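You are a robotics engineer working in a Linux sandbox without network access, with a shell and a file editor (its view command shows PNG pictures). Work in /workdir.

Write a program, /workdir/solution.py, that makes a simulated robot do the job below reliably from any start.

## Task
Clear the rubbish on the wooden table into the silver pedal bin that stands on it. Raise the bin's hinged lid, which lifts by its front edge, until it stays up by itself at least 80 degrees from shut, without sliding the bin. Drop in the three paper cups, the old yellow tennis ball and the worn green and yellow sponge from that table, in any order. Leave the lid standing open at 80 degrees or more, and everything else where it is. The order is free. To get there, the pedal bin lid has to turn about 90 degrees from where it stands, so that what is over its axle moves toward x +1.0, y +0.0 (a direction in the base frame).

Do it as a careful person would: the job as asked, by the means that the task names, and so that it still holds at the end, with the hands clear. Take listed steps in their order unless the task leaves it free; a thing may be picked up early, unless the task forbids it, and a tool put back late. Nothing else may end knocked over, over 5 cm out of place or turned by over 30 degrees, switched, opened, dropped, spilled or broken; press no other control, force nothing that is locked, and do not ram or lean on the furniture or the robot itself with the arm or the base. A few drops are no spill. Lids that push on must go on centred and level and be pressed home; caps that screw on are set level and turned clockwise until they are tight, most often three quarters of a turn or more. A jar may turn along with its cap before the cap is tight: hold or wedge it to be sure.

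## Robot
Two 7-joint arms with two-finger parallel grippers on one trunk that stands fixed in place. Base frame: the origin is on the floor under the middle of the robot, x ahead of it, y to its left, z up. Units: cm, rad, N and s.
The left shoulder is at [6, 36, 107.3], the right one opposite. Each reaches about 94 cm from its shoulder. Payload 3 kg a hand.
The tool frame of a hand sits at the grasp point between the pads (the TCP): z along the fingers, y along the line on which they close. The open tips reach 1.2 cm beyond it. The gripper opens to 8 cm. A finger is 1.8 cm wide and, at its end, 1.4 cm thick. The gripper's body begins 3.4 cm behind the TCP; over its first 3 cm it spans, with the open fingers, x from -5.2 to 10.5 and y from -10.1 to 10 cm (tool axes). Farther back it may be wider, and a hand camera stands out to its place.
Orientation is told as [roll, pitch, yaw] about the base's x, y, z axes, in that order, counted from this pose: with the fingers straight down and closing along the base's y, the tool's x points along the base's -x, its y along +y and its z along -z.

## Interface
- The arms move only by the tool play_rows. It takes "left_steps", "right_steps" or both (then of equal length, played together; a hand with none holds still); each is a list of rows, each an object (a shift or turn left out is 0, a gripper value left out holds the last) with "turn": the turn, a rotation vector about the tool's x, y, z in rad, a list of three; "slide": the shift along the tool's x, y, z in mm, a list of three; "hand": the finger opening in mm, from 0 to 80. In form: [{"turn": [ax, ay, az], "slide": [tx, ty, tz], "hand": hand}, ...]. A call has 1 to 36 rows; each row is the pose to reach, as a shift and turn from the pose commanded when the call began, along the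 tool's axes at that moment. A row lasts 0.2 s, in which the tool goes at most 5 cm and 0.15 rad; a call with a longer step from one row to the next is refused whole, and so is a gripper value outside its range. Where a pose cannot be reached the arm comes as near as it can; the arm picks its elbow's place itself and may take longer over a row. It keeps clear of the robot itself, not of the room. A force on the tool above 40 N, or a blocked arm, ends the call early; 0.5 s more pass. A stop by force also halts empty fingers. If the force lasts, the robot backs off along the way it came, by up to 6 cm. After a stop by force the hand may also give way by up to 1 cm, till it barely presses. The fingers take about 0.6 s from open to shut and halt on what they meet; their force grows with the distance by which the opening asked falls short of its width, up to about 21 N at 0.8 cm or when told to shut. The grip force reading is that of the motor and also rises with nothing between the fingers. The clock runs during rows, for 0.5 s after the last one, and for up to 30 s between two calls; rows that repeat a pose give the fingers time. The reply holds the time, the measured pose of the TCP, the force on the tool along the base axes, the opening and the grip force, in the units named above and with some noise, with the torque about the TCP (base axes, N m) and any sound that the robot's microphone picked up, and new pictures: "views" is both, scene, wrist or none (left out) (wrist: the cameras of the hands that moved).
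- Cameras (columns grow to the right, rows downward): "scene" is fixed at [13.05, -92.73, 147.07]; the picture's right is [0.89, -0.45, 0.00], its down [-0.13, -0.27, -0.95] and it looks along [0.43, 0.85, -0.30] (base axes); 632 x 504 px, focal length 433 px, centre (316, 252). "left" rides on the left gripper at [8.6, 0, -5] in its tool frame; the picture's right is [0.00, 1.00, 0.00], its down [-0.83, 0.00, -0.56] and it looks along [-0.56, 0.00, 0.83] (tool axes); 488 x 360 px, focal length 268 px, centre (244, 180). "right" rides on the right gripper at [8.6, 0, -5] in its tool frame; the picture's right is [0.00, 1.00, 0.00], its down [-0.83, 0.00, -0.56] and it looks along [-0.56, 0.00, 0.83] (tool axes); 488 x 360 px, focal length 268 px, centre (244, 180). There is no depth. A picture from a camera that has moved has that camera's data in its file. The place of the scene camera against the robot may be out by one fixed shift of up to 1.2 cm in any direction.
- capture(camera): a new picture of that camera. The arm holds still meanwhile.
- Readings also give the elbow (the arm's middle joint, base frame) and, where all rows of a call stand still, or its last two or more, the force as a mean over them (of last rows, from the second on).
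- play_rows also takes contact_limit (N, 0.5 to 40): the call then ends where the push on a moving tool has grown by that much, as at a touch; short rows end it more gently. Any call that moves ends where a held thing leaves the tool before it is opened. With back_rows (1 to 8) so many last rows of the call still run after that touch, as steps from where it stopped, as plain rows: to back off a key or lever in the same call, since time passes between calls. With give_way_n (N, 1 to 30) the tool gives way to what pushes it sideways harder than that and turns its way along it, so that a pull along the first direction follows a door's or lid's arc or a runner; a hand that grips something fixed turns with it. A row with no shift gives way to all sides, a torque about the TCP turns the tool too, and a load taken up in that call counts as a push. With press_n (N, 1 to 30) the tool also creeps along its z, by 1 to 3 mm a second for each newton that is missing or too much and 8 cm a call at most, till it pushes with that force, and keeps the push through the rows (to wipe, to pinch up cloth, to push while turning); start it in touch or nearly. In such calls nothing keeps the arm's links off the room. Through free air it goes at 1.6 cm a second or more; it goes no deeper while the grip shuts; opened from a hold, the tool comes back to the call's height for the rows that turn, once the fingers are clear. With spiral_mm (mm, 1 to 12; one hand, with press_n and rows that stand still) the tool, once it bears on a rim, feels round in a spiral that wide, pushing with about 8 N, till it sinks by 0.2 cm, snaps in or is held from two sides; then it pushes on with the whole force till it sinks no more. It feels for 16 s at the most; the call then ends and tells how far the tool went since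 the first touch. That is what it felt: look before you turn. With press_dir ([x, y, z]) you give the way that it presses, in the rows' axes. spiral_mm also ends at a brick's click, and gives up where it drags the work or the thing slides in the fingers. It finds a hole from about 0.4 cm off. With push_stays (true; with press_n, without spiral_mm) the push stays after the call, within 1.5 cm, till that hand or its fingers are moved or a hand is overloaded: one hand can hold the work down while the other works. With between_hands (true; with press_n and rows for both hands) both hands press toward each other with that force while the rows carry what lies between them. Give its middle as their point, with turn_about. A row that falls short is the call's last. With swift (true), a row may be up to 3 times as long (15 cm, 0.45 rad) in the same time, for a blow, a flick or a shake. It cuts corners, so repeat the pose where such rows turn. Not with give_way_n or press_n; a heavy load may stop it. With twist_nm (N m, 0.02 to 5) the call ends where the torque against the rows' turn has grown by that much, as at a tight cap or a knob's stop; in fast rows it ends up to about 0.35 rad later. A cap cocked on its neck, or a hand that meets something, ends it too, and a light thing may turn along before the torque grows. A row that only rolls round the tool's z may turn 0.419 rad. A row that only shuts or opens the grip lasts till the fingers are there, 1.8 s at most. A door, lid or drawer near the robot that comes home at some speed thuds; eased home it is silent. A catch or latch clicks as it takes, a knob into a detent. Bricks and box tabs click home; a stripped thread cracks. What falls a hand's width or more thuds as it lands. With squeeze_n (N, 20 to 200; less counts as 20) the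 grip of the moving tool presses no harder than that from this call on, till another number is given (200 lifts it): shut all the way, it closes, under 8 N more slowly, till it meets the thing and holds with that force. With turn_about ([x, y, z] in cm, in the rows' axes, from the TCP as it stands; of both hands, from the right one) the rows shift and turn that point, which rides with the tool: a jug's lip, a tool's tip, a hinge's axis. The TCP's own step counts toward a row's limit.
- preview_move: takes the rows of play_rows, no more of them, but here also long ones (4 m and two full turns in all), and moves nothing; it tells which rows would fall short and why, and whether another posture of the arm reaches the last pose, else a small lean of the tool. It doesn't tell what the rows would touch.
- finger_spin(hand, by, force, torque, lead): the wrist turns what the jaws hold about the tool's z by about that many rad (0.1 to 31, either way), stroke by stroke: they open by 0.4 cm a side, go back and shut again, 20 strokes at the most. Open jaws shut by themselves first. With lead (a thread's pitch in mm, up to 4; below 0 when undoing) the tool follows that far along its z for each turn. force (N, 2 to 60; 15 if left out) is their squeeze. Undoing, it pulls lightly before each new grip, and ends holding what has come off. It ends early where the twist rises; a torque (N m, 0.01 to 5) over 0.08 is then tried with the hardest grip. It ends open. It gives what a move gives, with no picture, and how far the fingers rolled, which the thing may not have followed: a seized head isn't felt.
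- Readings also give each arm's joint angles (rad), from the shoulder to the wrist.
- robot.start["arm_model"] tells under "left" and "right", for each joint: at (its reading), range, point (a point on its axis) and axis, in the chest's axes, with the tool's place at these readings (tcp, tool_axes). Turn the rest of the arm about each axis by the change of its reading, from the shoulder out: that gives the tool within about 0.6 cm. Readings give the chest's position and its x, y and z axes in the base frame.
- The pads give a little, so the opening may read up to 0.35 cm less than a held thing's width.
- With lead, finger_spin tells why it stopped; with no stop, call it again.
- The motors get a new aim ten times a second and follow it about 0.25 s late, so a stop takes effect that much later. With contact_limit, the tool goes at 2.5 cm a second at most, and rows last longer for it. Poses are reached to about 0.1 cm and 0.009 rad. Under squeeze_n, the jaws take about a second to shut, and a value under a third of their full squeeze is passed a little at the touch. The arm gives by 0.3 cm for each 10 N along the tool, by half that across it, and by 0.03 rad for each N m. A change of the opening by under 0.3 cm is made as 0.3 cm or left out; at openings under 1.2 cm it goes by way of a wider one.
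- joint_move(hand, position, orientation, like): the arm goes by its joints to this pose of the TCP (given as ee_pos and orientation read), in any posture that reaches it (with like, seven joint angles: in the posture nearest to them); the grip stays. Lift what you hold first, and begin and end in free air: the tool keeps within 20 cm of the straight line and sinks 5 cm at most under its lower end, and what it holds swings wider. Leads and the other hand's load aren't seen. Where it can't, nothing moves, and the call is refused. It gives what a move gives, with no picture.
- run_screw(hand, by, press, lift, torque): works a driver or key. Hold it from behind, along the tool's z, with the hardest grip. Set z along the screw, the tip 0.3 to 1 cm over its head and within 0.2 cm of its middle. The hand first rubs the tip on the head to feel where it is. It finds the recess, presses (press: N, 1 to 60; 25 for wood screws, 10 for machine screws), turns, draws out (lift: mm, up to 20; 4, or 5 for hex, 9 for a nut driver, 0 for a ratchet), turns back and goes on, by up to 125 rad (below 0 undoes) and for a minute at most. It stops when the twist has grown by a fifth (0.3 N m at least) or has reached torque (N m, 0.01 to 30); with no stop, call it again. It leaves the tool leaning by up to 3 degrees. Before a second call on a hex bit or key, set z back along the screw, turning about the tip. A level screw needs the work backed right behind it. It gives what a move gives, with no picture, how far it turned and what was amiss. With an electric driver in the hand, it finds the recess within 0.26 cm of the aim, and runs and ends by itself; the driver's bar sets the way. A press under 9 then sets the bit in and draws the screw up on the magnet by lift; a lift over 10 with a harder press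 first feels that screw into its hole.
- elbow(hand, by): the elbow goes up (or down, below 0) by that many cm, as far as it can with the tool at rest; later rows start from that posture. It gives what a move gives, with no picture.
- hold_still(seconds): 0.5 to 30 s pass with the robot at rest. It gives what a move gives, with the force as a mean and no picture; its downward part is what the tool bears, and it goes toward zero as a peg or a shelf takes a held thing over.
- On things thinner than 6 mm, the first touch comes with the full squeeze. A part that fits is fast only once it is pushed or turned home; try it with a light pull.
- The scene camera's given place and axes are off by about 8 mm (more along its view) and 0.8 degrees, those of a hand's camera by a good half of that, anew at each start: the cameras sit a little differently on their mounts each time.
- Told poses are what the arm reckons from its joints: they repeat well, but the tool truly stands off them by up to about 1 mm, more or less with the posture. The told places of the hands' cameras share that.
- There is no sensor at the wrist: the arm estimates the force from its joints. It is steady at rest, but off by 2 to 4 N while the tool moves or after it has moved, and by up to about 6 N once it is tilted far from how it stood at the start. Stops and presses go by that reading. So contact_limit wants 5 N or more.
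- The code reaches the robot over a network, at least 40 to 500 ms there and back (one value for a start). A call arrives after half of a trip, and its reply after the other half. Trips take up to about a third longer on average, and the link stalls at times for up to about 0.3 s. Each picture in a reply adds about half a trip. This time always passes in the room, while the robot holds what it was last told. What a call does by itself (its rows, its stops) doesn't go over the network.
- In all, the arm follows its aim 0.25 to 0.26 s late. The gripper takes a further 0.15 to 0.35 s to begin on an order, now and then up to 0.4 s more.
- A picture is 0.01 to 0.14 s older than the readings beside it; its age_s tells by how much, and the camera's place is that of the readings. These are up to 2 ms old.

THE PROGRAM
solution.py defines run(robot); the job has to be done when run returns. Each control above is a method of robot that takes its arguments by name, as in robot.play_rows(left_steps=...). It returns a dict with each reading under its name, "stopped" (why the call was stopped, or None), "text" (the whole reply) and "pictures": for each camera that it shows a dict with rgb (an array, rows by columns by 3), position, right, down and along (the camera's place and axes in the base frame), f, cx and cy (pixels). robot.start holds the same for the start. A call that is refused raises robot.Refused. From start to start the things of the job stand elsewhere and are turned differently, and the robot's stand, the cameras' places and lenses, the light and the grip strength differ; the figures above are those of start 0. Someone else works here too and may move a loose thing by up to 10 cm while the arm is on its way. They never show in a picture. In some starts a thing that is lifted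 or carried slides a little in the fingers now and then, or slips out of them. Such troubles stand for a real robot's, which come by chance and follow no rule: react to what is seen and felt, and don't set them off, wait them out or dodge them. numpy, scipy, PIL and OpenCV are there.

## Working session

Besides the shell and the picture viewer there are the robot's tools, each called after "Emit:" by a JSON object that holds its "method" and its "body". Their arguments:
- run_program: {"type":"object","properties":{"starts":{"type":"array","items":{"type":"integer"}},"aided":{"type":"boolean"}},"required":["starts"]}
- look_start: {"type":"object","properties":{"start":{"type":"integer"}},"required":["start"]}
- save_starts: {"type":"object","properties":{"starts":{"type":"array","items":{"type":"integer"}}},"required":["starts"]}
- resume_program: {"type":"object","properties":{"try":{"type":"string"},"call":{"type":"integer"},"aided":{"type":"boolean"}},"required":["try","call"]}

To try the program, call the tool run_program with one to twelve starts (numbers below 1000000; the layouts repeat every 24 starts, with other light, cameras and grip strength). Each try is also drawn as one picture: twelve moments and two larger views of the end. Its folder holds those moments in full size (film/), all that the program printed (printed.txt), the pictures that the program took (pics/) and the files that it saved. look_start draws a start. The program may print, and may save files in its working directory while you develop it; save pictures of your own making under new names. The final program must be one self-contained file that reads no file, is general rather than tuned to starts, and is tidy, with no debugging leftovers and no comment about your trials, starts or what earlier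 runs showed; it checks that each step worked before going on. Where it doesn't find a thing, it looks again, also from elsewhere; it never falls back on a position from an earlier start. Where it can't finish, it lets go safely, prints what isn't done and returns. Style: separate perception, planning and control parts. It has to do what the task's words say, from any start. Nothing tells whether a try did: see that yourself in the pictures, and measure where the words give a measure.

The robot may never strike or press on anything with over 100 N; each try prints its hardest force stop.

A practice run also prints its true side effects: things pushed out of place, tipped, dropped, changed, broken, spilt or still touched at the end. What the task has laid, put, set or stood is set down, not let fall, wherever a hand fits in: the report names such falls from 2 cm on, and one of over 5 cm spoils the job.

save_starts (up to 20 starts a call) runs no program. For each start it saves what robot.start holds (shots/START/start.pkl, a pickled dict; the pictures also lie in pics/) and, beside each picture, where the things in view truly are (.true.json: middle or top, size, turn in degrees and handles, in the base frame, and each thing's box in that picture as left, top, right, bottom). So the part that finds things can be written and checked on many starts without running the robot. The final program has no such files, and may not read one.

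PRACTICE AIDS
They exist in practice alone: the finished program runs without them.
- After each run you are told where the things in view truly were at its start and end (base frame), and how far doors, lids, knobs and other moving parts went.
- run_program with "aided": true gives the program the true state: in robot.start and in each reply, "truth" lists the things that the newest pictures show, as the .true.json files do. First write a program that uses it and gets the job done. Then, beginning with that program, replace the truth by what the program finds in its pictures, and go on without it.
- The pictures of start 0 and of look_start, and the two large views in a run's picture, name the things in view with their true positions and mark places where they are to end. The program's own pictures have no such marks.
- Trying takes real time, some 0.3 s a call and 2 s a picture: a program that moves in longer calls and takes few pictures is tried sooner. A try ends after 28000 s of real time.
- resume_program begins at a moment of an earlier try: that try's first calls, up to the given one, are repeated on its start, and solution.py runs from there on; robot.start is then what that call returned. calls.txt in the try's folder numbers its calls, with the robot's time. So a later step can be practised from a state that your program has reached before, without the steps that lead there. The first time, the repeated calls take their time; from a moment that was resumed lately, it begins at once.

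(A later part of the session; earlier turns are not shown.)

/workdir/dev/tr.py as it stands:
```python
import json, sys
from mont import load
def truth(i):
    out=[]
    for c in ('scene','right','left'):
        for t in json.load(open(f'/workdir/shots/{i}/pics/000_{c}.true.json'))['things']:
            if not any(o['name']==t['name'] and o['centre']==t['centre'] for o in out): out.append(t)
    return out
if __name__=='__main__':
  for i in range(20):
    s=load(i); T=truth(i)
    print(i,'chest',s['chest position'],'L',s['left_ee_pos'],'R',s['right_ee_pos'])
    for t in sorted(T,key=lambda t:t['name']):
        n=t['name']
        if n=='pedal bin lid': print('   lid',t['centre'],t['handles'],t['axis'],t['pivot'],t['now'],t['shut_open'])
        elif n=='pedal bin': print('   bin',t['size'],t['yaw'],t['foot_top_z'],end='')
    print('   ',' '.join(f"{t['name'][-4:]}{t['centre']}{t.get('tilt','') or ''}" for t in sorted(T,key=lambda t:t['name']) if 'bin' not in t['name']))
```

```bash
cd /workdir/dev; cat p3_ctl.py; cat p4_job.py
```

```text
# ======================================================================================
# Control
# ======================================================================================

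ROW_TURN = 0.13
ROWS_PER_CALL = 36
EMPTY_WIDTH, EMPTY_FORCE = 0.1, 0.8         # cm and N that empty fingers at rest stay under


class Hands:
    """Moves the arms and keeps the newest readings."""

    def __init__(self, robot):
        self.robot = robot
        self.reading = robot.start

    def pose(self, hand):
        angles = Rotation.from_euler("xyz", self.reading[hand + "_orientation"])
        return Pose(np.array(self.reading[hand + "_ee_pos"], float), angles.as_matrix() @ FINGERS_DOWN)

    def posture(self, hand):
        return np.array(self.reading[hand + "_joint angles"], float)

    def width(self, hand):
        return self.reading[hand + "_width"]

    def picture(self, hand):
        return self.robot.capture(camera=hand)["pictures"][hand]

    def is_at(self, hand, pose):
        here = self.pose(hand)
        return (np.linalg.norm(here.place - pose.place) < 1.0
                and np.linalg.norm(turn_between(here.axes, pose.axes)) < 0.06)

    def play(self, hand, poses, opening=None, **options):
        here = self.pose(hand)
        rows = [{"slide": (10 * here.to_own(pose.place)).tolist(),
                 "turn": turn_between(here.axes, pose.axes).tolist()} for pose in poses]
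        if opening is not None:
            rows = [dict(row, hand=10 * opening) for row in rows]
        try:
            self.reading = self.robot.play_rows(**{hand + "_steps": rows}, **options)
        except self.robot.Refused:
            return False
        return not self.reading["stopped"]

    def move(self, hand, stations, pace=4.5, eased=True, **options):
        """Go through the stations in straight legs, at most pace cm a row. True on arrival."""
        poses, here = [], self.pose(hand)
        for station in stations:
            rows = max(np.linalg.norm(station.place - here.place) / pace,
                       np.linalg.norm(turn_between(here.axes, station.axes)) / ROW_TURN, 0.5)
            count = int(np.ceil(rows * (1.5 if eased else 1.0)))
            shares = np.arange(1, count + 1) / count
            poses += [here.toward(station, s * s * (3 - 2 * s) if eased else s) for s in shares]
            here = station
        for first in range(0, len(poses), ROWS_PER_CALL):
            part = poses[first:first + ROWS_PER_CALL]
            if not self.play(hand, part, **options) or not self.is_at(hand, part[-1]):
                return False
        return True

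    def grip(self, hand, opening=None):
        """Stand still while the fingers go to that opening, or settle on the last one."""
        for _ in range(2):
            if self.play(hand, [self.pose(hand)] * 2, opening):
                return

    def holds_something(self, hand):
        return self.width(hand) > EMPTY_WIDTH and self.reading[hand + "_finger_force"] > EMPTY_FORCE

    def take_posture(self, hand, pose, posture):
        """Go by the joints to that pose in that posture. True on arrival."""
        if self.is_at(hand, pose) and np.abs(self.posture(hand) - posture).max() < 0.08:
            return True
        angles = Rotation.from_matrix(pose.axes @ FINGERS_DOWN).as_euler("xyz")
        try:
            self.reading = self.robot.joint_move(hand=hand, position=pose.place.tolist(),
                                                 orientation=angles.tolist(), like=posture.tolist())
        except self.robot.Refused:
            return False
        return self.is_at(hand, pose)


# ======================================================================================
# The job
# ======================================================================================

TOUCH = 8.0                 # N; a careful move ends at this push
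LID_TRIES, PICK_TRIES = 4, 20


class Setback(Exception):
    """A step has not worked out: the hand is to withdraw, and the table to be looked at afresh."""


class Job:
    def __init__(self, robot):
        self.hands = Hands(robot)
        self.arms = {hand: Arm(hand, robot.start) for hand in HANDS}
        self.calibrations = {hand: Calibration() for hand in HANDS}
        self.bin, self.things, self.clutter = None, [], None
        self.seen_closely = []
        self.due = dict(RUBBISH)
        self.failures = []
        self.way_out = []

    def run(self):
        """Do the job and return what is left undone, in words."""
        for hand in HANDS:
            self.calibrate(hand)
        if not self.locate_bin():
            return ["the bin was not found, so nothing was moved"]
        if not self.open_lid():
            return ["the lid could not be raised, so the rubbish is still on the table"]
        self.clear_table()
        undone = [f"a {thing.kind} is still on the table" for thing in self.things]
        for kind, count in self.due.items():
            missing = count - sum(thing.kind == kind for thing in self.things)
            undone += missing * [f"a {kind} is no longer on the table but was not seen to go into the bin"]
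        return undone + ([] if self.open_lid() else ["the lid does not stand open"])

    # Moving

    def go(self, hand, stations, way_out, **options):
        """Move, keeping the stations by which the hand would get clear from this stretch."""
        self.way_out = way_out
        if not self.hands.move(hand, stations, **options):
            raise Setback(f"the {hand} hand did not get where it was sent")

    def set_out(self, route):
        if not self.hands.take_posture(route.hand, self.arms[route.hand].ready_pose(), route.posture):
            raise Setback(f"the {route.hand} arm did not take its posture")

    def withdraw(self, hand):
        """Go by the way out to the ready pose."""
        arm = self.arms[hand]
        self.hands.move(hand, self.way_out)
        self.way_out = []
        self.hands.move(hand, [arm.ready_pose()], opening=OPEN)
        self.hands.take_posture(hand, arm.ready_pose(), arm.ready_postures()[0])

    def attempt(self, step, route, *arguments):
        """Carry out a step along a route and withdraw. True if the step worked."""
        try:
            self.set_out(route)
            step(route, *arguments)
            return True
        except Setback as setback:
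            print(f"Setback: {setback}.")
            return False
        finally:
            self.withdraw(route.hand)

    def scene(self, hand, without=None):
        other = HANDS[1 - HANDS.index(hand)]
        return Scene(self.bin, [thing for thing in self.things if thing is not without], self.clutter,
                     self.arms[other].balls(self.hands.posture(other)))

    # Looking

    def view(self, hand):
        return View(self.hands.picture(hand), self.hands.pose(hand), self.hands.width(hand),
                    self.calibrations[hand])

    def look(self, hand):
        return self.view(hand).without_fingers()

    def calibrate(self, hand):
        first = self.view(hand)
        self.withdraw(hand)
        second = self.view(hand)
        self.calibrations[hand] = Calibration(find_mount([first, second]), find_wood(second))

    def look_from(self, hand, poses):
        views = []
        for pose in poses:
            self.hands.move(hand, [pose])
            views.append(self.look(hand))
        self.withdraw(hand)
        return views

    def table_views(self, widely=False):
        views = [self.look(hand) for hand in HANDS]
        for hand in HANDS if widely else ():
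            views += self.look_from(hand, self.arms[hand].search_poses())
        return views

    def locate_bin(self):
        for widely in (False, True):
            self.bin, score = find_bin(self.table_views(widely))
            if score > FOUND["bin"]:
                return True
        return False

    def survey(self, widely=False):
        """Find anew where the bin, the rubbish and the clutter are. Returns the views."""
        views = self.table_views(widely)
        bin_, score = refind_bin(views[:2], self.bin, 11)
        if score > FOUND["bin"] and np.linalg.norm(bin_.foot - self.bin.foot) > 2:
            self.bin = bin_
        things = find_rubbish(views, self.bin)
        if widely:
            things = [find_leaning(views, self.bin, thing) for thing in things]
        self.things = [next((close for close in reversed(self.seen_closely)
                             if following(thing.pose, thing, close) and apart(thing, close) < 1.5), thing)
                       for thing in things]
        self.clutter = Clutter(views[:2], self.bin, self.things)
        return views

    def measure_lid(self):
        """Find the lid's angle from two slanting views of the bin. Returns the views."""
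        views = []
        for hand, arm in self.arms.items():
            place = arm.ready_pose().place
            views += self.look_from(hand, [Pose(place, pointing(azimuth_of(self.bin.lid().place - place), 0.45))])
        angle = find_lid_angle(views, self.bin)
        self.bin = replace(self.bin, lid_angle=angle)
        print(f"The lid stands at {np.degrees(angle):.0f} degrees.")
        return views

    # The lid

    def open_lid(self):
        """See to it that the lid stands open. True if it does."""
        tried = []
        views = self.measure_lid()
        while self.bin.lid_angle < LID_ENOUGH and len(tried) < LID_TRIES:
            views += self.survey()
            self.bin = refind_bin(views, self.bin, 2.5, swing=0.03)[0]
            routes = [route for hand, arm in self.arms.items() if (route := plan_lid(arm, self.scene(hand)))]
            if not routes:
                break
            route = min(routes, key=lambda route: route.cost + 3 * tried.count(route.hand))
            tried.append(route.hand)
            self.attempt(self.raise_lid, route)
            views = self.measure_lid()
        return self.bin.lid_angle >= LID_ENOUGH

    def raise_lid(self, route):
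        """Hook the shut fingertips under the lid's tab and carry it along its arc."""
        hand, over = route.hand, route.stations[0]
        self.go(hand, [over], [], opening=0.0)
        bin_ = find_tab(self.look(hand), self.bin) if self.bin.lid_angle < LID_SHUT else self.bin
        if not bin_:
            raise Setback("the lid's tab is not where it was seen before")
        shift, self.bin = bin_.foot - self.bin.foot, bin_
        before, hook, *arc, backed, clear = (station.shifted(shift) for station in route.stations[1:])
        self.go(hand, [before], [over])
        self.go(hand, [hook], [before, over], contact_limit=TOUCH)
        if not self.hands.move(hand, arc, pace=1.5, eased=False):
            self.way_out = [self.hands.pose(hand).backed(10), clear]
            raise Setback("the lid did not go all the way")
        self.way_out = [backed, clear]

    # The rubbish

    def clear_table(self):
        """Dispose of one thing after another until a survey shows no more that can be reached."""
        widely = False
        for _ in range(PICK_TRIES):
            if not mouth_is_open(self.survey(widely), self.bin) and not self.open_lid():
                return
            choice = self.choose()
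            if choice:
                route, thing = choice
                widely = not self.attempt(self.dispose_of, route, thing)
                if widely:
                    self.failures.append((route.hand, thing))
            elif widely or max(self.due.values()) <= 0:
                return
            else:
                widely = True
        self.survey()

    def failures_at(self, thing, hands=HANDS):
        return sum(hand in hands and apart(thing, other) < 2.5 for hand, other in self.failures)

    def choose(self):
        """The next thing, from the front of the table to the back, and a route for it; or None."""
        for thing in sorted(self.things, key=lambda thing: (self.failures_at(thing), thing.pose.place[0])):
            routes = [plan_disposal(arm, self.scene(hand, thing), thing, self.failures_at(thing, [hand]))
                      for hand, arm in self.arms.items()]
            if any(routes) and self.failures_at(thing) < (5 if self.due[thing.kind] > 0 else 2):
                return min(filter(None, routes), key=lambda route: route.cost
                           + 2 * self.failures_at(thing, [route.hand])), thing
        return None

    def approach(self, route, thing):
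        """Bring the fingers to the thing, looking twice on the way. Returns the thing and the grasp."""
        hand, (staging, _, grasp, *_) = route.hand, route.stations
        scene = self.scene(hand, thing)
        self.go(hand, [staging], [], opening=route.opening)
        way_out = [staging]
        self.go(hand, [staging.toward(grasp.backed(LOOK_BACK), 0.65)], way_out)
        for distance in (LOOK_BACK, LOOK_BACK / 2):
            self.go(hand, [grasp.backed(distance)], way_out, contact_limit=TOUCH)
            way_out = [grasp.backed(LOOK_BACK), staging]
            seen = find_again(self.look(hand), thing)
            grasp = seen and following(grasp, thing, seen)
            if not grasp:
                raise Setback(f"the {thing.kind} is not where it was seen before")
            thing = seen
            if np.isinf(grasp_cost(scene, thing, grasp, route.opening)):
                self.seen_closely.append(thing)
                raise Setback(f"there is too little room at the {thing.kind}")
        self.go(hand, [grasp.backed(5), grasp], way_out, contact_limit=TOUCH)
        return thing, grasp

    def dispose_of(self, route, thing):
        hand, staging = route.hand, route.stations[0]
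        scene = self.scene(hand, thing)
        thing, grasp = self.approach(route, thing)
        self.hands.grip(hand, grip_width(thing, grasp, route.opening))
        if not self.hands.holds_something(hand):
            self.hands.grip(hand, route.opening)
            raise Setback(f"the fingers missed the {thing.kind}")
        lifted, load = grasp.shifted(LIFT * UP), load_balls(thing, grasp)
        try:
            self.go(hand, [lifted], [lifted, staging], pace=3.0)
            self.go(hand, [staging], [staging])
            drop = plan_drop(self.arms[hand], scene, self.hands.posture(hand), load, route.opening)
            if not drop:
                raise Setback("there is no way to the bin")
            outside, over, release = drop.stations
            self.go(hand, [outside], [staging])
            self.go(hand, [over, release], [over, outside, staging])
            if not self.hands.holds_something(hand):
                raise Setback("the hand came to the bin empty")
        except Setback:
            self.hands.grip(hand)
            if self.hands.holds_something(hand):
                self.put_back(hand, lifted, grasp, route)
                raise
            if is_over_mouth(self.bin, self.hands.pose(hand).to_base(load[:, :3]).mean(0)):
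                self.due[thing.kind] -= 1
            raise Setback(f"the {thing.kind} slipped out of the fingers")
        self.let_go(hand, release, over, route.opening)
        self.way_out = [outside, staging]
        self.due[thing.kind] -= 1
        print(f"Dropped a {thing.kind} into the bin.")

    def let_go(self, hand, release, over, opening):
        """Open the fingers over the bin, and again if the thing has stayed on one of them."""
        for opening in (opening, OPEN, OPEN):
            self.hands.move(hand, [release])
            self.hands.grip(hand, opening)
            self.hands.move(hand, [over])
            self.hands.grip(hand, 0.0)
            if not self.hands.holds_something(hand):
                return

    def put_back(self, hand, lifted, grasp, route):
        """Set what the hand holds down where it was taken from."""
        self.hands.move(hand, self.way_out + [lifted, grasp.shifted(4 * UP)])
        self.hands.move(hand, [grasp], contact_limit=TOUCH)
        self.hands.grip(hand, route.opening)
        self.way_out = [grasp.backed(LOOK_BACK), route.stations[0]]


def run(robot):
    undone = Job(robot).run()
    print("Not done: " + "; ".join(undone) + "." if undone else "The rubbish is in the bin and the lid stands open.")
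```

```bash
cd /workdir; ls runs | tail -30; ls runs/024_start73 runs/024_start73/pics runs/023_start73 runs/023_start73/film; cat dev/probe.py; cat dev/devtail.py; cat dev/build.sh; sed -n 198,212p runs/023_start73/calls.txt
```

```text
017_start31
018_start26
019_start27
020_start48
020_start49
020_start54
020_start57
020_start58
020_start59
020_start60
020_start61
021_start50
021_start51
021_start53
021_start72
022_start100
022_start101
022_start102
022_start103
022_start104
022_start105
022_start106
022_start107
022_start96
022_start97
022_start98
022_start99
023_start73
023_start85
024_start73
runs/023_start73:
calls.txt
film
film.png
lines.txt
log.pkl
pics
printed.txt
rd.txt
solution.py

runs/023_start73/film:
00_0s.png
01_22s.png
02_64s.png
03_105s.png
04_143s.png
05_214s.png
06_251s.png
07_342s.png
08_438s.png
09_566s.png
10_719s.png
11_887s.png

runs/024_start73:
calls.txt
film
film.png
pics
printed.txt
solution.py
state.pkl

runs/024_start73/pics:
246_scene.json
246_scene.png
247_right.json
247_right.png
248_left.json
248_left.png
def run(robot):
    r=robot.start
    print({k:v for k,v in r.items() if k.startswith('left_')})
    pickle.dump({k:v for k,v in r.items() if k!='pictures'},open('state.pkl','wb'))
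    robot.capture(camera='scene'); robot.capture(camera='right'); robot.capture(camera='left')


# ---- dev only
import pickle
class Spy:
    def __init__(s,robot):
        s.r=robot; s.start=robot.start; s.Refused=robot.Refused; s.n=0; s.last=robot.start; s.log=[]; s.rd=[]
    def __getattr__(s,name):
        def call(**kw):
            s.n+=1
            try: rep=getattr(s.r,name)(**kw)
            except s.Refused as e: print('   REFUSED',s.n,name,e); raise
            if 'time_s' in rep: s.last=rep
            s.rd.append('%d %s t%.1f %s L %s w%.2f f%.1f R %s w%.2f f%.1f %s'%(s.n,name,s.last['time_s'],next((str(kw[k][-1].get('hand',''))[:5] for k in kw if k.endswith('_steps')),''),np.round(s.last['left_ee_pos'],1),s.last['left_width'],s.last['left_finger_force'],np.round(s.last['right_ee_pos'],1),s.last['right_width'],s.last['right_finger_force'],'thud' if 'thud' in rep['text'] else ''))
            notes=[l for l in rep['text'].split('\n') if l and not l.startswith(('left_','right_','chest','time_s','taken')) and 'joints allow' not in l and 'every row' not in l and not l.startswith('heard: thud') and not l.startswith(('stops so far','stopped in'))]
            if notes or rep['stopped']: print('   [%d %s]'%(s.n,name),(rep['stopped'] or '')[:90],notes or '',LINES[-1:] if rep['stopped'] else '')
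            for c,p in (rep.get('pictures') or {}).items():
                import inspect
                fs=[f.function for f in inspect.stack()]
                tag=next((t for f,t in (('calibrate','cal'),('measure_lid','lidlook'),('approach','look'),('raise_lid','overtab'),('look_from','wide'),('table_views','survey')) if f in fs),'')
                if c!='scene': s.log.append(dict(n=s.n,cam=c,pic=p,tag=tag,truth=rep.get('truth'),pos=s.last[c+'_ee_pos'],ori=s.last[c+'_orientation'],width=s.last[c+'_width']))
            return rep
        return call
_run=run
_print=print
LINES=[]
def print(*a,**k):
    t=' '.join(map(str,a))
    if t.endswith('out of the fingers.') and LINES[-1].startswith('staged'): return
    if not t.startswith(('Dropped','The lid stands at 0','The rubbish is','The lid stands at 9','The lid stands at 88','The lid stands at 89')): _print(t,**k)
_approach=Job.approach
def approach(self,route,thing):
    t,g=_approach(self,route,thing)
    LINES.append('%s %s up%.1f s%.2f/%.2f d%.1f %s c%.1f n%d tilt%.0f o%.1f'%(t.kind,t.pose.place[:2].round(1),t.pose.axes[2,2],thing.score,t.score,apart(t,thing),route.hand,route.cost,self.hands.robot.n,np.degrees(np.arccos(min(1,-g.axes[2,2]))),route.opening))
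    if route.cost>6 or t.pose.axes[2,2]<.9 or min(t.score,thing.score)<.42: print('  ',LINES[-1])
    return t,g
Job.approach=approach
_raise=Job.raise_lid
def raise_lid(self,route):
    b=self.bin.foot; _raise(self,route); LINES.append('bin %s %s %.1f %s'%(b[:2].round(1),self.bin.foot[:2].round(1),np.degrees(self.bin.heading),route.hand))
Job.raise_lid=raise_lid
def run(robot):
    robot=Spy(robot)
    try: _run(robot)
    finally:
        pickle.dump(robot.log,open('log.pkl','wb')); open('rd.txt','w').write('\n'.join(robot.rd)+'\n'); open('lines.txt','w').write('\n'.join(LINES)+'\n')
#!/bin/sh
# build.sh [extra files]: concatenates the parts into solution.py
cd /workdir/dev
python3 - "$@" <<'P'
import sys
parts=[open(f).read().strip('\n') for f in ['p0_head.py','p1_see.py','p2_plan.py','p3_ctl.py','p4_job.py']+sys.argv[1:]]
src='\n\n\n'.join(parts)+'\n'; compile(src,'s','exec'); open('/workdir/solution.py','w').write(src); print(len(src.split('\n')),'lines')
P
198 584.1 s play_rows
199 586.6 s play_rows
200 589.2 s play_rows
201 589.5 s capture
202 589.9 s capture
203 601.3 s joint_move
204 607.0 s play_rows
205 609.0 s play_rows
206 613.6 s play_rows
207 613.9 s capture
208 617.2 s play_rows
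209 620.3 s play_rows
210 626.0 s play_rows
211 628.1 s joint_move
212 628.3 s capture
```

```bash
cd /workdir/dev; cat p1_see.py
```

```text
# ======================================================================================
# Perception
#
# Every thing is made of convex parts of one colour each. A pose fits a picture as well as each
# part's colour is found just inside the part's outline and not just outside it.
# ======================================================================================

OUTLINE_MARKS = 48
# The least score that counts as a find.
FOUND = {"cup": 0.33, "ball": 0.2, "sponge": 0.45, "bin": 0.15, "tab": 0.4}


def ring(radius, *heights):
    return np.vstack([radius * COMPASS + z * UP for z in heights])


def block(*ranges):
    return np.array(list(product(*ranges)), float)


@dataclass
class Part:
    """The hull of some points, its colour, and how far to either side of its outline to look."""
    points: np.ndarray
    colour: str
    reach: float = 2.0


def cup_part(low, high, colour):
    return Part(np.vstack([ring(cup_radius(z), z) for z in (low, high)]), colour)


BALL = Part(BALL_RADIUS * np.vstack([ring(np.cos(a), np.sin(a)) for a in np.linspace(-1.4, 1.4, 9)]), "felt")
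SPONGE = Part(np.vstack([corner * (SPONGE_HALF - [0.8, 0.8, 0]) + 0.8 * COMPASS[::3]
                         for corner in block((-1, 1), (-1, 1), (-1, 1))]), "foam")
WHOLE = {"cup": cup_part(-5.6, 5.6, "cup"), "ball": BALL, "sponge": SPONGE}
BANDS = {"cup": [cup_part(-5.6, -3.6, "paper"), cup_part(-3.6, 3.0, "sleeve"), cup_part(3.0, 5.6, "paper")],
         "ball": [BALL], "sponge": [SPONGE]}
BIN_PARTS = [Part(ring(12.65, 0.1, 1.2), "dark", 0.9),
             Part(ring(12.1, BIN_HEIGHT - 1.25, BIN_HEIGHT - 0.5), "dark", 0.9),
             Part(block((-17.4, -12.2), (-4.5, 4.5), (3.0, 4.0)), "dark", 1.3)]
LID_PARTS = [Part(block((-TAB_REACH, -24.8), (-TAB_WIDTH / 2, TAB_WIDTH / 2), (0, 0.55)), "dark", 0.9),
             Part(ring(BIN_RADIUS, 0.0, 0.3) - [12.2, 0, 0], "edge", 0.5)]

# How each kind can rest: its middle's height, its axes, and the turn that brings it back on itself.
CUP_TAPER = np.arctan2(CUP_MOUTH - CUP_FOOT, CUP_HEIGHT)
RESTS = {"cup": [(CUP_HEIGHT / 2, np.eye(3), 0), (CUP_HEIGHT / 2, turn([np.pi, 0, 0]), 0),
                 ((CUP_MOUTH + CUP_FOOT) / 2, turn([0, np.pi / 2 - CUP_TAPER, 0]), 2 * np.pi)],
         "ball": [(BALL_RADIUS, np.eye(3), 0)],
         "sponge": [(SPONGE_HALF[2], np.eye(3), np.pi), (SPONGE_HALF[1], turn([np.pi / 2, 0, 0]), np.pi)]}


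@dataclass
class Calibration:
    """How far a camera sits off its told place, in the tool's axes, and the table's colour as it sees it."""
    mount: tuple = (0.0, 0.0, 0.0)
    wood: tuple = (0.13, -0.24, 4.8)


def colours_of(rgb):
    """Each pixel's redness and blueness against its green, and its lightness, as logarithms."""
    red, green, blue = np.moveaxis(np.log(cv2.GaussianBlur(np.float32(rgb), (0, 0), 0.7) + 6), -1, 0)
    return np.stack([red - green, blue - green, (red + green + blue) / 3], -1)


def colour_maps(colours, wood):
    """How much each pixel looks like each surface. Colours are taken against the table's own."""
    def over(value, low, high):
        return np.clip((value - low) / (high - low), 0, 1)

    alike = np.abs(colours - wood)[..., :2].max(-1) < 0.06
    if alike.sum() > 2000:
        wood = np.median(colours[alike], axis=0)
    r, b, light = np.moveaxis(colours - wood, -1, 0)
    paper = over(b - r, 0.05, 0.17) * over(b - r, 0.44, 0.34) * over(light, -1.2, -0.8)
    brown = over(r, 0.03, 0.1) * over(r, 0.4, 0.28) * over(r - b, 0.03, 0.15)
    navy = over(light, -0.45, -0.75) * over(r, -0.5, -0.35) * over(np.hypot(r, b), 0.05, 0.1)
    return {"paper": paper, "cup": np.maximum.reduce([paper, brown, navy]),
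            "sleeve": 1.8 * brown + 0.5 * navy,
            "felt": over(b, -0.4, -0.9) * over(r, -0.03, -0.1),
            "foam": over(r + b, -0.14, -0.3) * over(r, 0.14, 0.08) * over(np.abs(b + 0.3), 0.55, 0.4),
            "table": over(np.hypot(r, b), 0.13, 0.07) * over(light, -1.3, -1.0),
            "plastic": over(light, -0.1, -0.4) * over(b - r, 0.08, 0.2),
            "dark": -light / 0.5, "edge": light / 0.2}


def outline(pixels):
    """Evenly spaced marks on the hull of each set of pixels, and the outward normals there."""
    corners = np.take_along_axis(pixels, np.argmax(pixels @ COMPASS[:, :2].T, -2)[..., None], -2)
    sides = np.roll(corners, -1, -2) - corners
    lengths = np.linalg.norm(sides, axis=-1) + 1e-9
    ends = np.cumsum(lengths, -1)
    spots = (np.arange(OUTLINE_MARKS) + 0.5) / OUTLINE_MARKS * ends[..., -1:]
    side = (spots[..., None] > ends[..., None, :]).sum(-1)
    along = np.take_along_axis(sides / lengths[..., None], side[..., None], -2)
    past = spots - np.take_along_axis(ends - lengths, side, -1)
    marks = np.take_along_axis(corners, side[..., None], -2) + past[..., None] * along
    return marks, along @ [[0, -1], [1, 0]]


def sample(image, pixels):
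    """The image's values at those pixels, and NaN outside it."""
    return ndimage.map_coordinates(image, np.moveaxis(pixels, -1, 0)[::-1], order=1, cval=np.nan)


class View:
    """A picture of a hand's camera."""

    def __init__(self, picture, tool, opening, calibration):
        self.tool, self.opening = tool, opening
        self.camera = Pose(picture["position"] + tool.axes @ calibration.mount,
                           np.stack([picture["right"], picture["down"], picture["along"]], -1))
        self.focal, self.centre = picture["f"], np.array([picture["cx"], picture["cy"]]) - 0.5
        self.colours = colours_of(picture["rgb"])
        self.maps = colour_maps(self.colours, calibration.wood)

    def project(self, points):
        """The pixels and the depths of points."""
        own = self.camera.to_own(points)
        depth = np.maximum(own[..., 2], 1.0)
        return self.centre + self.focal * own[..., :2] / depth[..., None], depth

    def covered_by(self, points):
        mask = np.zeros(self.maps["table"].shape, np.uint8)
        pixels = np.clip(self.project(points)[0], -9999, 9999).round().astype(np.int32)
        return cv2.fillConvexPoly(mask, cv2.convexHull(pixels), 1) > 0

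    def shows(self, points):
        """Whether nearly all of the points are within the picture and clear of the fingers."""
        return np.isfinite(sample(self.maps["table"], self.project(points)[0])).mean() > 0.9

    def without_fingers(self):
        for side in (-1, 1):
            finger = np.vstack([block((-1.1, 1.1), (-0.1, 1.5), [1.3]), block((-1.2, 1.2), (0, 3), [-3.4])])
            hidden = self.covered_by(self.tool.to_base((finger + [0, self.opening / 2, 0]) * [1, side, 1]))
            for image in self.maps.values():
                image[hidden] = np.nan
        return self

    def fit(self, parts, poses):
        """How well each pose fits, up to 1. What is out of sight counts only if it is much."""
        total = 0
        for part in parts:
            pixels, depth = self.project(poses.to_base(part.points))
            marks, normals = outline(pixels)
            reach = part.reach * self.focal / depth.mean(-1)[..., None, None]
            steps = np.array([np.maximum(share * reach, 1.0) * normals for share in (0.08, 0.2, 0.5, 1.0)])
            image = self.maps[part.colour]
            contrast = np.clip(sample(image, marks - steps) - sample(image, marks + steps), -1, 1).mean(0)
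            if part.colour == "edge":
                contrast = np.abs(contrast)
            seen = np.isfinite(contrast).sum(-1)
            total = total + np.nansum(contrast, -1) / np.maximum(seen, 0.7 * OUTLINE_MARKS)
        return total / len(parts)

    def fit_of(self, kind, poses):
        """How well a piece of rubbish fits. Of a cup's white ends, one may be hidden behind the other."""
        whole = self.fit([WHOLE[kind]], poses)
        if kind != "cup":
            return whole
        foot, sleeve, mouth = (self.fit([band], poses) for band in BANDS[kind])
        return (whole + np.maximum(foot, mouth) + sleeve / 2) / 2

    def agreement(self, parts, pose):
        """The pixels that the parts cover at that pose, and how well the worst colour agrees there.

        A colour that is due on few pixels only gets the benefit of the doubt.
        """
        painted = np.full(self.maps["table"].shape, "", object)
        for part in sorted(parts, key=lambda part: -np.linalg.norm(
                pose.to_base(part.points).mean(0) - self.camera.place)):
            painted[self.covered_by(pose.to_base(part.points))] = part.colour
        found = [self.maps[colour][painted == colour] for colour in {part.colour for part in parts}]
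        doubt = 50 + 0.15 * (painted != "").sum()
        return painted != "", min((np.nansum(f) + doubt) / (np.isfinite(f).sum() + doubt) for f in found)


def climb(score, starts, steps, rounds=9):
    """From each start, the nearby parameters of highest score, and that score."""
    moves = np.array(list(product(*[(0, -step, step) if step else (0,) for step in steps])))
    for shrink in 0.67 ** np.arange(rounds):
        tries = starts[:, None] + shrink * moves
        scores = score(tries)
        starts = tries[np.arange(len(tries)), scores.argmax(1)]
    return starts, scores.max(1)


def search(score, grid, steps, apart, count):
    """The peaks of score, best first, climbed from the best rows of grid that lie well apart."""
    scores = np.concatenate([score(chunk) for chunk in np.array_split(grid, len(grid) // 1000 + 1)])
    starts = []
    while len(starts) < count and scores.max() > -np.inf:
        starts.append(grid[scores.argmax()])
        scores[np.linalg.norm(grid[:, :2] - starts[-1][:2], axis=1) < apart] = -np.inf
    peaks, scores = climb(score, np.array(starts), steps)
    order = np.argsort(-scores)
    return peaks[order], scores[order]


def find_mount(views):
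    """How far a camera sits off its told place, in the tool's axes, by where it sees the finger pads."""
    def pads(view):
        across = view.opening / 2 + np.array([0.05, 0.97])
        return [Part(block((-0.87, 0.87), side * across, (-0.42, 1.12)), "dark", 0.25) for side in (-1, 1)]

    def score(mounts):
        return sum(view.fit(pads(view), view.tool.shifted(-mounts @ view.tool.axes.T)) for view in views)

    span = np.linspace(-1.4, 1.4, 15)
    return search(score, block(span, span, span), [0.12] * 3, 0.1, 4)[0][0]


def on_table(parameters, height):
    """The places of parameters that begin with x and y."""
    return np.concatenate([parameters[..., :2], np.full_like(parameters[..., :1], TABLE_Z + height)], -1)


def find_wood(view):
    """The table's colour, from a view that shows much of it."""
    pixels = view.project(block(np.arange(25, 85), np.arange(-60, 60), [TABLE_Z]))[0]
    return np.nanmedian([sample(plane, pixels) for plane in np.moveaxis(view.colours, -1, 0)], axis=1)


def bin_of(parameters):
    return Bin(on_table(parameters, 0.0), parameters[..., 2], parameters[..., 3])


def bin_fit(views, parameters, body_parts, lid_parts):
    bins = bin_of(parameters)
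    fits = [len(parts) * view.fit(parts, poses) for view in views
            for parts, poses in ((body_parts, bins.pose), (lid_parts, bins.lid())) if parts]
    return sum(fits) / len(views) / len(body_parts + lid_parts)


def find_bin(views):
    """The bin, taken to be shut, and how well it fits: first its place, then its heading."""
    grid = block(np.arange(35, 100), np.arange(-50, 51), [0], [0])
    places = search(lambda p: bin_fit(views, p, BIN_PARTS[:2], []), grid, [0.5, 0.5, 0, 0], 3, 6)[0]
    grid = np.vstack([places + [0, 0, heading, 0] for heading in np.radians(np.arange(-180, 180, 4))])
    peaks, scores = search(lambda p: bin_fit(views, p, BIN_PARTS, LID_PARTS[:1]), grid,
                           [0.3, 0.3, 0.03, 0], 1, 3)
    return bin_of(peaks[0]), scores[0]


def refind_bin(views, bin_, radius, swing=0.0):
    """The bin anew, within that distance of where it was and turned by a few swings, and its fit."""
    span = np.linspace(-radius, radius, 2 * int(radius / 0.7) + 1)
    grid = block(span, span, [0], [0]) + [*bin_.foot[:2], bin_.heading, bin_.lid_angle]
    peaks, scores = search(lambda p: bin_fit(views, p, BIN_PARTS, LID_PARTS), grid,
                           [0.35, 0.35, swing, 0], 1, 3)
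    return bin_of(peaks[0]), scores[0]


def find_tab(view, bin_):
    """The bin as a close view of its shut lid's tab places it, or None."""
    span = np.arange(-2.5, 2.6, 0.4)
    grid = block(span, span, [0], [0]) + [*bin_.foot[:2], bin_.heading, 0]
    tab = [replace(LID_PARTS[0], colour="plastic")]
    peaks, scores = search(lambda p: bin_fit([view], p, [], tab), grid, [0.2, 0.2, 0, 0], 1, 3)
    return bin_of(peaks[0]) if scores[0] > FOUND["tab"] else None


def mouth_is_open(views, bin_):
    """Whether the black inside of the bin shows where the shut lid would be."""
    mouth = bin_.pose.to_base(ring(BIN_RADIUS - 2, BIN_HEIGHT))
    return np.nanmedian(np.concatenate([view.maps["dark"][view.covered_by(mouth)] for view in views])) > 1.5


def find_lid_angle(views, bin_):
    degrees = np.arange(20, 100, 0.5) if mouth_is_open(views, bin_) else np.arange(0, 40, 0.5)
    grid = block(bin_.foot[:1], bin_.foot[1:2], [bin_.heading], np.radians(degrees))
    return grid[bin_fit(views, grid, [], LID_PARTS).argmax(), 3]


def find_things(view, kind, spots, rests):
    """The things of that kind that rest in one of these ways over these spots of the table, best first."""
    candidates = []
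    for height, axes, period in rests:
        def poses(parameters):
            return Pose(on_table(parameters, height), turn(parameters[..., 2:] * UP) @ axes)

        likely = spots[sample(view.maps[WHOLE[kind].colour], view.project(on_table(spots, height))[0]) > 0.3]
        if len(likely):
            grid = np.vstack([likely + yaw * UP for yaw in np.arange(0, period + 0.1, np.pi / 8)])
            steps = [0.6, 0.6, 0.15 if period else 0]
            for peak, fit in zip(*search(lambda p: view.fit_of(kind, poses(p)), grid, steps, 4, 8)):
                covered, share = view.agreement(BANDS[kind], poses(peak))
                candidates.append((Thing(kind, poses(peak), fit * share), covered))
    found, taken = [], False
    for thing, covered in sorted(candidates, key=lambda candidate: -candidate[0].score):
        if thing.score > FOUND[kind] and (covered & taken).sum() < 0.4 * covered.sum():
            found.append(thing)
            taken = taken | covered
    return found


def in_sight(view, bin_, points):
    """For each point, whether the view looks down on it steeply enough and the bin doesn't hide it."""
    sights = view.camera.place + np.multiply.outer(np.linspace(0, 1, 25), points - view.camera.place)
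    x, y, z = np.moveaxis(bin_.pose.to_own(sights), -1, 0)
    hidden = ((np.hypot(x, y) < BIN_RADIUS + 1) & (z < BIN_HEIGHT + 2)).any(0)
    return ~hidden & (unit(view.camera.place - points)[..., 2] > 0.56)


def views_of(thing, views, bin_):
    """Those of the views that show the whole of the thing."""
    points = thing.pose.to_base(WHOLE[thing.kind].points)
    return [view for view in views if view.shows(points) and in_sight(view, bin_, thing.pose.place)]


def find_rubbish(views, bin_):
    """The things that are found in a third or more of the views of them, each at its best sighting."""
    spots = block(np.arange(5, 105, 1.5), np.arange(-100, 100, 1.5), [0])
    spots = spots[np.hypot(spots[:, 0], np.abs(spots[:, 1]) - 30) < 104]
    sightings = []
    for view, kind in product(views, RUBBISH):
        for thing in find_things(view, kind, spots[in_sight(view, bin_, on_table(spots, 3.0))], RESTS[kind]):
            if views_of(thing, [view], bin_):
                sightings.append((thing.score / np.sum((thing.pose.place - view.camera.place) ** 2), thing))
    groups = []
    for _, thing in sorted(sightings, key=lambda sighting: -sighting[0]):
        alike = [group for group in groups if group[0].kind == thing.kind and apart(group[0], thing) < 7]
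        if alike:
            alike[0].append(thing)
        else:
            groups.append([thing])
    return [group[0] for group in groups if 3 * len(group) >= len(views_of(group[0], views, bin_))]


def find_leaning(views, bin_, thing):
    """The thing as it leans on another or lies on top of it, if the views agree much better on that."""
    kind, views = thing.kind, views_of(thing, views, bin_)

    def poses(parameters):
        axes = thing.pose.axes @ turn(parameters[..., 3:])
        height = np.abs(parameters[..., 2]) - (axes[..., 2, :] @ WHOLE[kind].points.T).min(-1)
        return Pose(on_table(parameters, 0.0) + height[..., None] * UP, axes)

    def score(parameters):
        return np.mean([view.fit_of(kind, poses(parameters)) for view in views], axis=0)

    start = np.array([[*thing.pose.place[:2], 0, 0, 0, 0]])
    resting = climb(score, start, [0.6, 0.6, 0, 0, 0, 0])[1][0]
    if len(views) < 2 or resting > 0.6:
        return thing
    span = np.arange(-4, 5, 2)
    tilts = np.linspace(-np.pi, np.pi, 13) if kind == "cup" else [0]
    turns = {"cup": [0.15, 0.15, 0], "ball": [0, 0, 0], "sponge": [0.2, 0.2, 0.2]}[kind]
    peaks, scores = search(score, start + block(span, span, [0], tilts, tilts, [0]), [1, 1, 1.5, *turns], 1, 3)
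    if scores[0] > resting + 0.15: print('   lean',kind,poses(peaks[0]).place.round(1),resting.round(2),scores[0].round(2)) #DBG
    return Thing(kind, poses(peaks[0]), scores[0]) if scores[0] > resting + 0.15 else thing


def find_again(view, thing):
    """The thing as the view shows it near its last place, resting as it did or otherwise; or None."""
    span = np.arange(-6, 6.1, 1.0)
    spots = block(span, span, [0]) + [*thing.pose.place[:2], 0]
    rests = RESTS[thing.kind] + [(thing.pose.place[2] - TABLE_Z, thing.pose.axes, 0)]
    return min(find_things(view, thing.kind, spots, rests), key=lambda seen: apart(seen, thing), default=None)


class Clutter:
    """What else stands on the table: the space over it that no view has seen to be empty."""
    CELL = 2.0
    CORNER = np.array([0.0, -100.0, TABLE_Z + 1.0])
    SHAPE = (60, 100, 9)

    def __init__(self, views, bin_, things):
        cells = self.CORNER + self.CELL * np.moveaxis(np.indices(self.SHAPE), 0, -1)
        known = [bin_.pose.to_base(ring(BIN_RADIUS + 1.5, 0, BIN_HEIGHT + 4)),
                 bin_.pose.to_base(BIN_PARTS[2].points * 1.1)]
        known += [thing.pose.to_base(1.25 * WHOLE[thing.kind].points) for thing in things]
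        seen, empty = False, False
        for view in views:
            bare = cv2.medianBlur(np.uint8(view.maps["table"] > 0.5), 7)
            clear_to = np.where(np.isnan(view.maps["table"]), np.nan, 999.0 * bare)
            for points in known:
                clear_to[view.covered_by(points) & (clear_to < 999)] = view.project(points)[1].max()
            pixels, depth = view.project(cells)
            limit = sample(clear_to, pixels.round())
            seen, empty = seen | np.isfinite(limit), empty | (depth < limit)
        filled = seen & ~empty
        self.field = self.CELL * np.where(filled, 0.5 - ndimage.distance_transform_edt(filled),
                                          ndimage.distance_transform_edt(~filled) - 0.5)

    def distance(self, points):
        index = np.moveaxis((points - self.CORNER) / self.CELL, -1, 0)
        above = np.maximum(index[2] - self.SHAPE[2] + 1, 0) * self.CELL
        flat = ndimage.map_coordinates(self.field, index, order=1, mode="nearest")
        return np.where(above > 0, np.hypot(np.maximum(flat, 0), above), flat)
```

View /workdir/runs/024_start73/pics/246_scene.png

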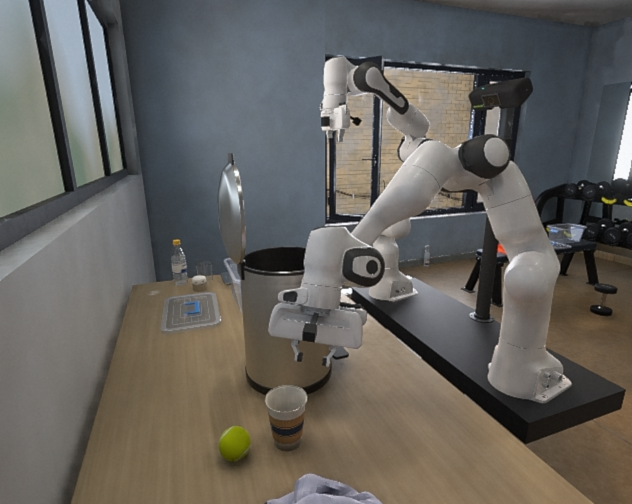

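View /workdir/runs/024_start73/pics/247_right.png

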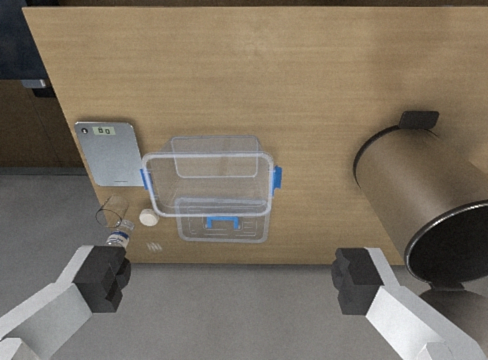

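```bash
cd /workdir/dev; cat runs 2>/dev/null; cat ../runs/024_start73/printed.txt | cut -c1-900; cat ../runs/023_start73/lines.txt; sed -n 200,212p ../runs/023_start73/rd.txt; cat world.py | head -60; cat mc.py
```

```text
{'left_ee_pos': [67.02, 36.09, 95.76], 'left_orientation': [0.087, 0.346, -2.068], 'left_contact_force': [0.4, -1.7, 1.0], 'left_wrist_torque': [0.19, 0.07, 0.13], 'left_width': 4.47, 'left_finger_force': 0.1, 'left_joint angles': [1.002, 0.422, -0.984, 2.15, 0.133, 0.527, -2.089], 'left_elbow': [21.0, 25.31, 134.29]}
bin [64.7 10.3] [65.  10.5] 1.1 left
sponge [36.5 23.3] up1.0 s0.87/0.96 d0.5 right c1.2 n42 tilt10 o8.0
cup [ 70.5 -18.3] up1.0 s0.81/0.67 d0.6 right c1.2 n75 tilt5 o4.5
cup [ 73.1 -17.4] up1.0 s0.86/0.63 d0.6 right c1.2 n110 tilt5 o4.5
cup [72.9 37.2] up1.0 s0.75/0.87 d0.7 left c4.4 n132 tilt30 o4.5
cup [83.9 -1.3] up1.0 s0.86/0.69 d0.6 right c3.8 n168 tilt40 o4.5
sponge [36.  23.5] up1.0 s0.86/0.98 d0.1 left c2.2 n189 tilt20 o8.0
cup [72.9 35.8] up1.0 s0.79/0.94 d0.3 left c0.9 n259 tilt11 o4.5
ball [84.6 35.9] up1.0 s0.86/0.86 d0.2 left c3.5 n281 tilt10 o8.0
200 play_rows t589.2 80.0 L [ 31.   35.9 142.4] w7.97 f0.1 R [ 31.  -36.  142.3] w7.96 f0.1 
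201 capture t589.2  L [ 31.   35.9 142.4] w7.97 f0.1 R [ 31.  -36.  142.3] w7.96 f0.1 
202 capture t589.2  L [ 31.   35.9 142.4] w7.97 f0.1 R [ 31.  -36.  142.3] w7.96 f0.1 
203 joint_move t601.3  L [ 31.   36.  142.3] w7.97 f0.0 R [ 31.  -36.  142.3] w7.96 f0.0 
204 play_rows t607.0 45.0 L [ 64.   38.5 124.6] w4.47 f0.0 R [ 31.  -36.  142.3] w7.96 f0.1 
205 play_rows t609.0  L [ 65.6  36.7 106.9] w4.47 f0.0 R [ 31.  -36.  142.3] w7.96 f0.0 
206 play_rows t613.6  L [66.4 35.6 97.4] w4.47 f0.0 R [ 31.  -36.  142.3] w7.96 f0.1 
207 capture t613.6  L [66.4 35.6 97.4] w4.47 f0.0 R [ 31.  -36.  142.3] w7.96 f0.1 
208 play_rows t617.2  L [67.  36.1 95.8] w4.47 f0.0 R [ 31.  -36.  142.3] w7.96 f0.1 
209 play_rows t620.3  L [ 64.   38.7 124.5] w4.47 f0.1 R [ 31.  -36.  142.3] w7.96 f0.1 
210 play_rows t626.0 80.0 L [ 31.   35.9 142.4] w7.97 f0.0 R [ 31.  -36.  142.3] w7.96 f0.1 
211 joint_move t628.1  L [ 31.   36.  142.3] w7.97 f0.0 R [ 31.  -36.  142.3] w7.96 f0.0 
212 capture t628.1  L [ 31.   36.  142.3] w7.97 f0.0 R [ 31.  -36.  142.3] w7.96 f0.0 
import tp
from t8 import *
exec(open('/workdir/dev/p2_plan.py').read())
from tr import truth, load
W={}
for name,L in logs('01[015]_*'):
    lay=int(name.split('start')[1])%24
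    if lay in W: continue
    M,foot,hd=prep(name,L); b=Bin(truth_bin(name),0.,LID_AIM)
    cl=Clutter([view(l,M) for l in L if l['tag']=='survey'][-2:],b,[])
    s=load(lay); arms={h:Arm(h,s) for h in HANDS}
    oth={h:arms[o].balls(arms[o].ready_postures()[0]) for h,o in (HANDS,HANDS[::-1])}
    W[lay]=(lay,b,cl,arms,oth,tp.things_of(truth(lay)))
def mk(kind,x,y,rest=0,yaw=0):
    h,tilt,_=RESTS[kind][rest]; return Thing(kind,Pose(np.array([x,y,TABLE_Z+h]),turn(np.radians(yaw)*UP)@turn(tilt)))
import tp
from t8 import *
exec(open('p2_plan.py').read())
from tr import truth, load
mode,seed,N=sys.argv[1],int(sys.argv[2]),int(sys.argv[3])
rng=np.random.default_rng(seed)
W=[]
for name,L in logs('01[015]_*'):
    lay=int(name.split('start')[1])%24
    if lay in [w[0] for w in W]: continue
    M,foot,hd=prep(name,L); b=Bin(truth_bin(name),0.,LID_AIM)
    cl=Clutter([view(l,M) for l in L if l['tag']=='survey'][-2:],b,[])
    s=load(lay); arms={h:Arm(h,s) for h in HANDS}
    oth={h:arms[o].balls(arms[o].ready_postures()[0]) for h,o in (HANDS,HANDS[::-1])}
    W.append((lay,b,cl,arms,oth,tp.things_of(truth(lay))))
res=[]
while len(res)<N:
    lay,b,cl,arms,oth,things=W[rng.integers(len(W))]
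    kind={'lying':'cup','inverted':'cup','side':'sponge','dropsponge':'sponge','dropball':'ball'}.get(mode,mode)
    c=[t for t in things if t.kind==kind]; t=c[rng.integers(len(c))]
    p=t.pose.place.copy(); ax=t.pose.axes
    if mode in RUBBISH: p=p+rng.uniform(5,10)*level(rng.uniform(0,7))
    else:
        p=p+rng.uniform(0,15)*level(rng.uniform(0,7))
        h,tilt,_=RESTS[kind][{'lying':2,'inverted':1,'side':1}.get(mode,0)]; p[2]=TABLE_Z+h; ax=turn(rng.uniform(0,7)*UP)@turn(tilt)
    t=Thing(kind,Pose(p,ax)); P=t.pose.to_base(OUTLINES[kind][0].points); P=np.vstack([P,(P+p)/2])
    g=distance_to_bin(b,P).min()
    if g<(1.0 if mode in RUBBISH else 0) or np.hypot(*(p-b.foot)[:2])<13 or tp.TrueClutter(b.foot).distance(P).min()<0.5 or p[0]<b.foot[0]-42: continue
    R=[plan_disposal(arms[h],Scene(b,[],cl,oth[h]),t) for h in HANDS]
    c=min([r.cost for r in R if r],default=np.inf); res.append(c)
    if c>15: print(lay,kind,p[:2].round(),'rel',(p-b.foot)[:2].round(),'gap %.1f'%g,'yaw %.0f'%np.degrees(azimuth_of(ax[:,0] if kind=='sponge' else ax[:,2])),'cost %.1f'%c,flush=True)
res=np.array(res); print(mode,'n',len(res),'none',np.isinf(res).sum(),'>15',(res>15).sum(),'>8',(res>8).sum(),'median %.1f'%np.median(res))
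```

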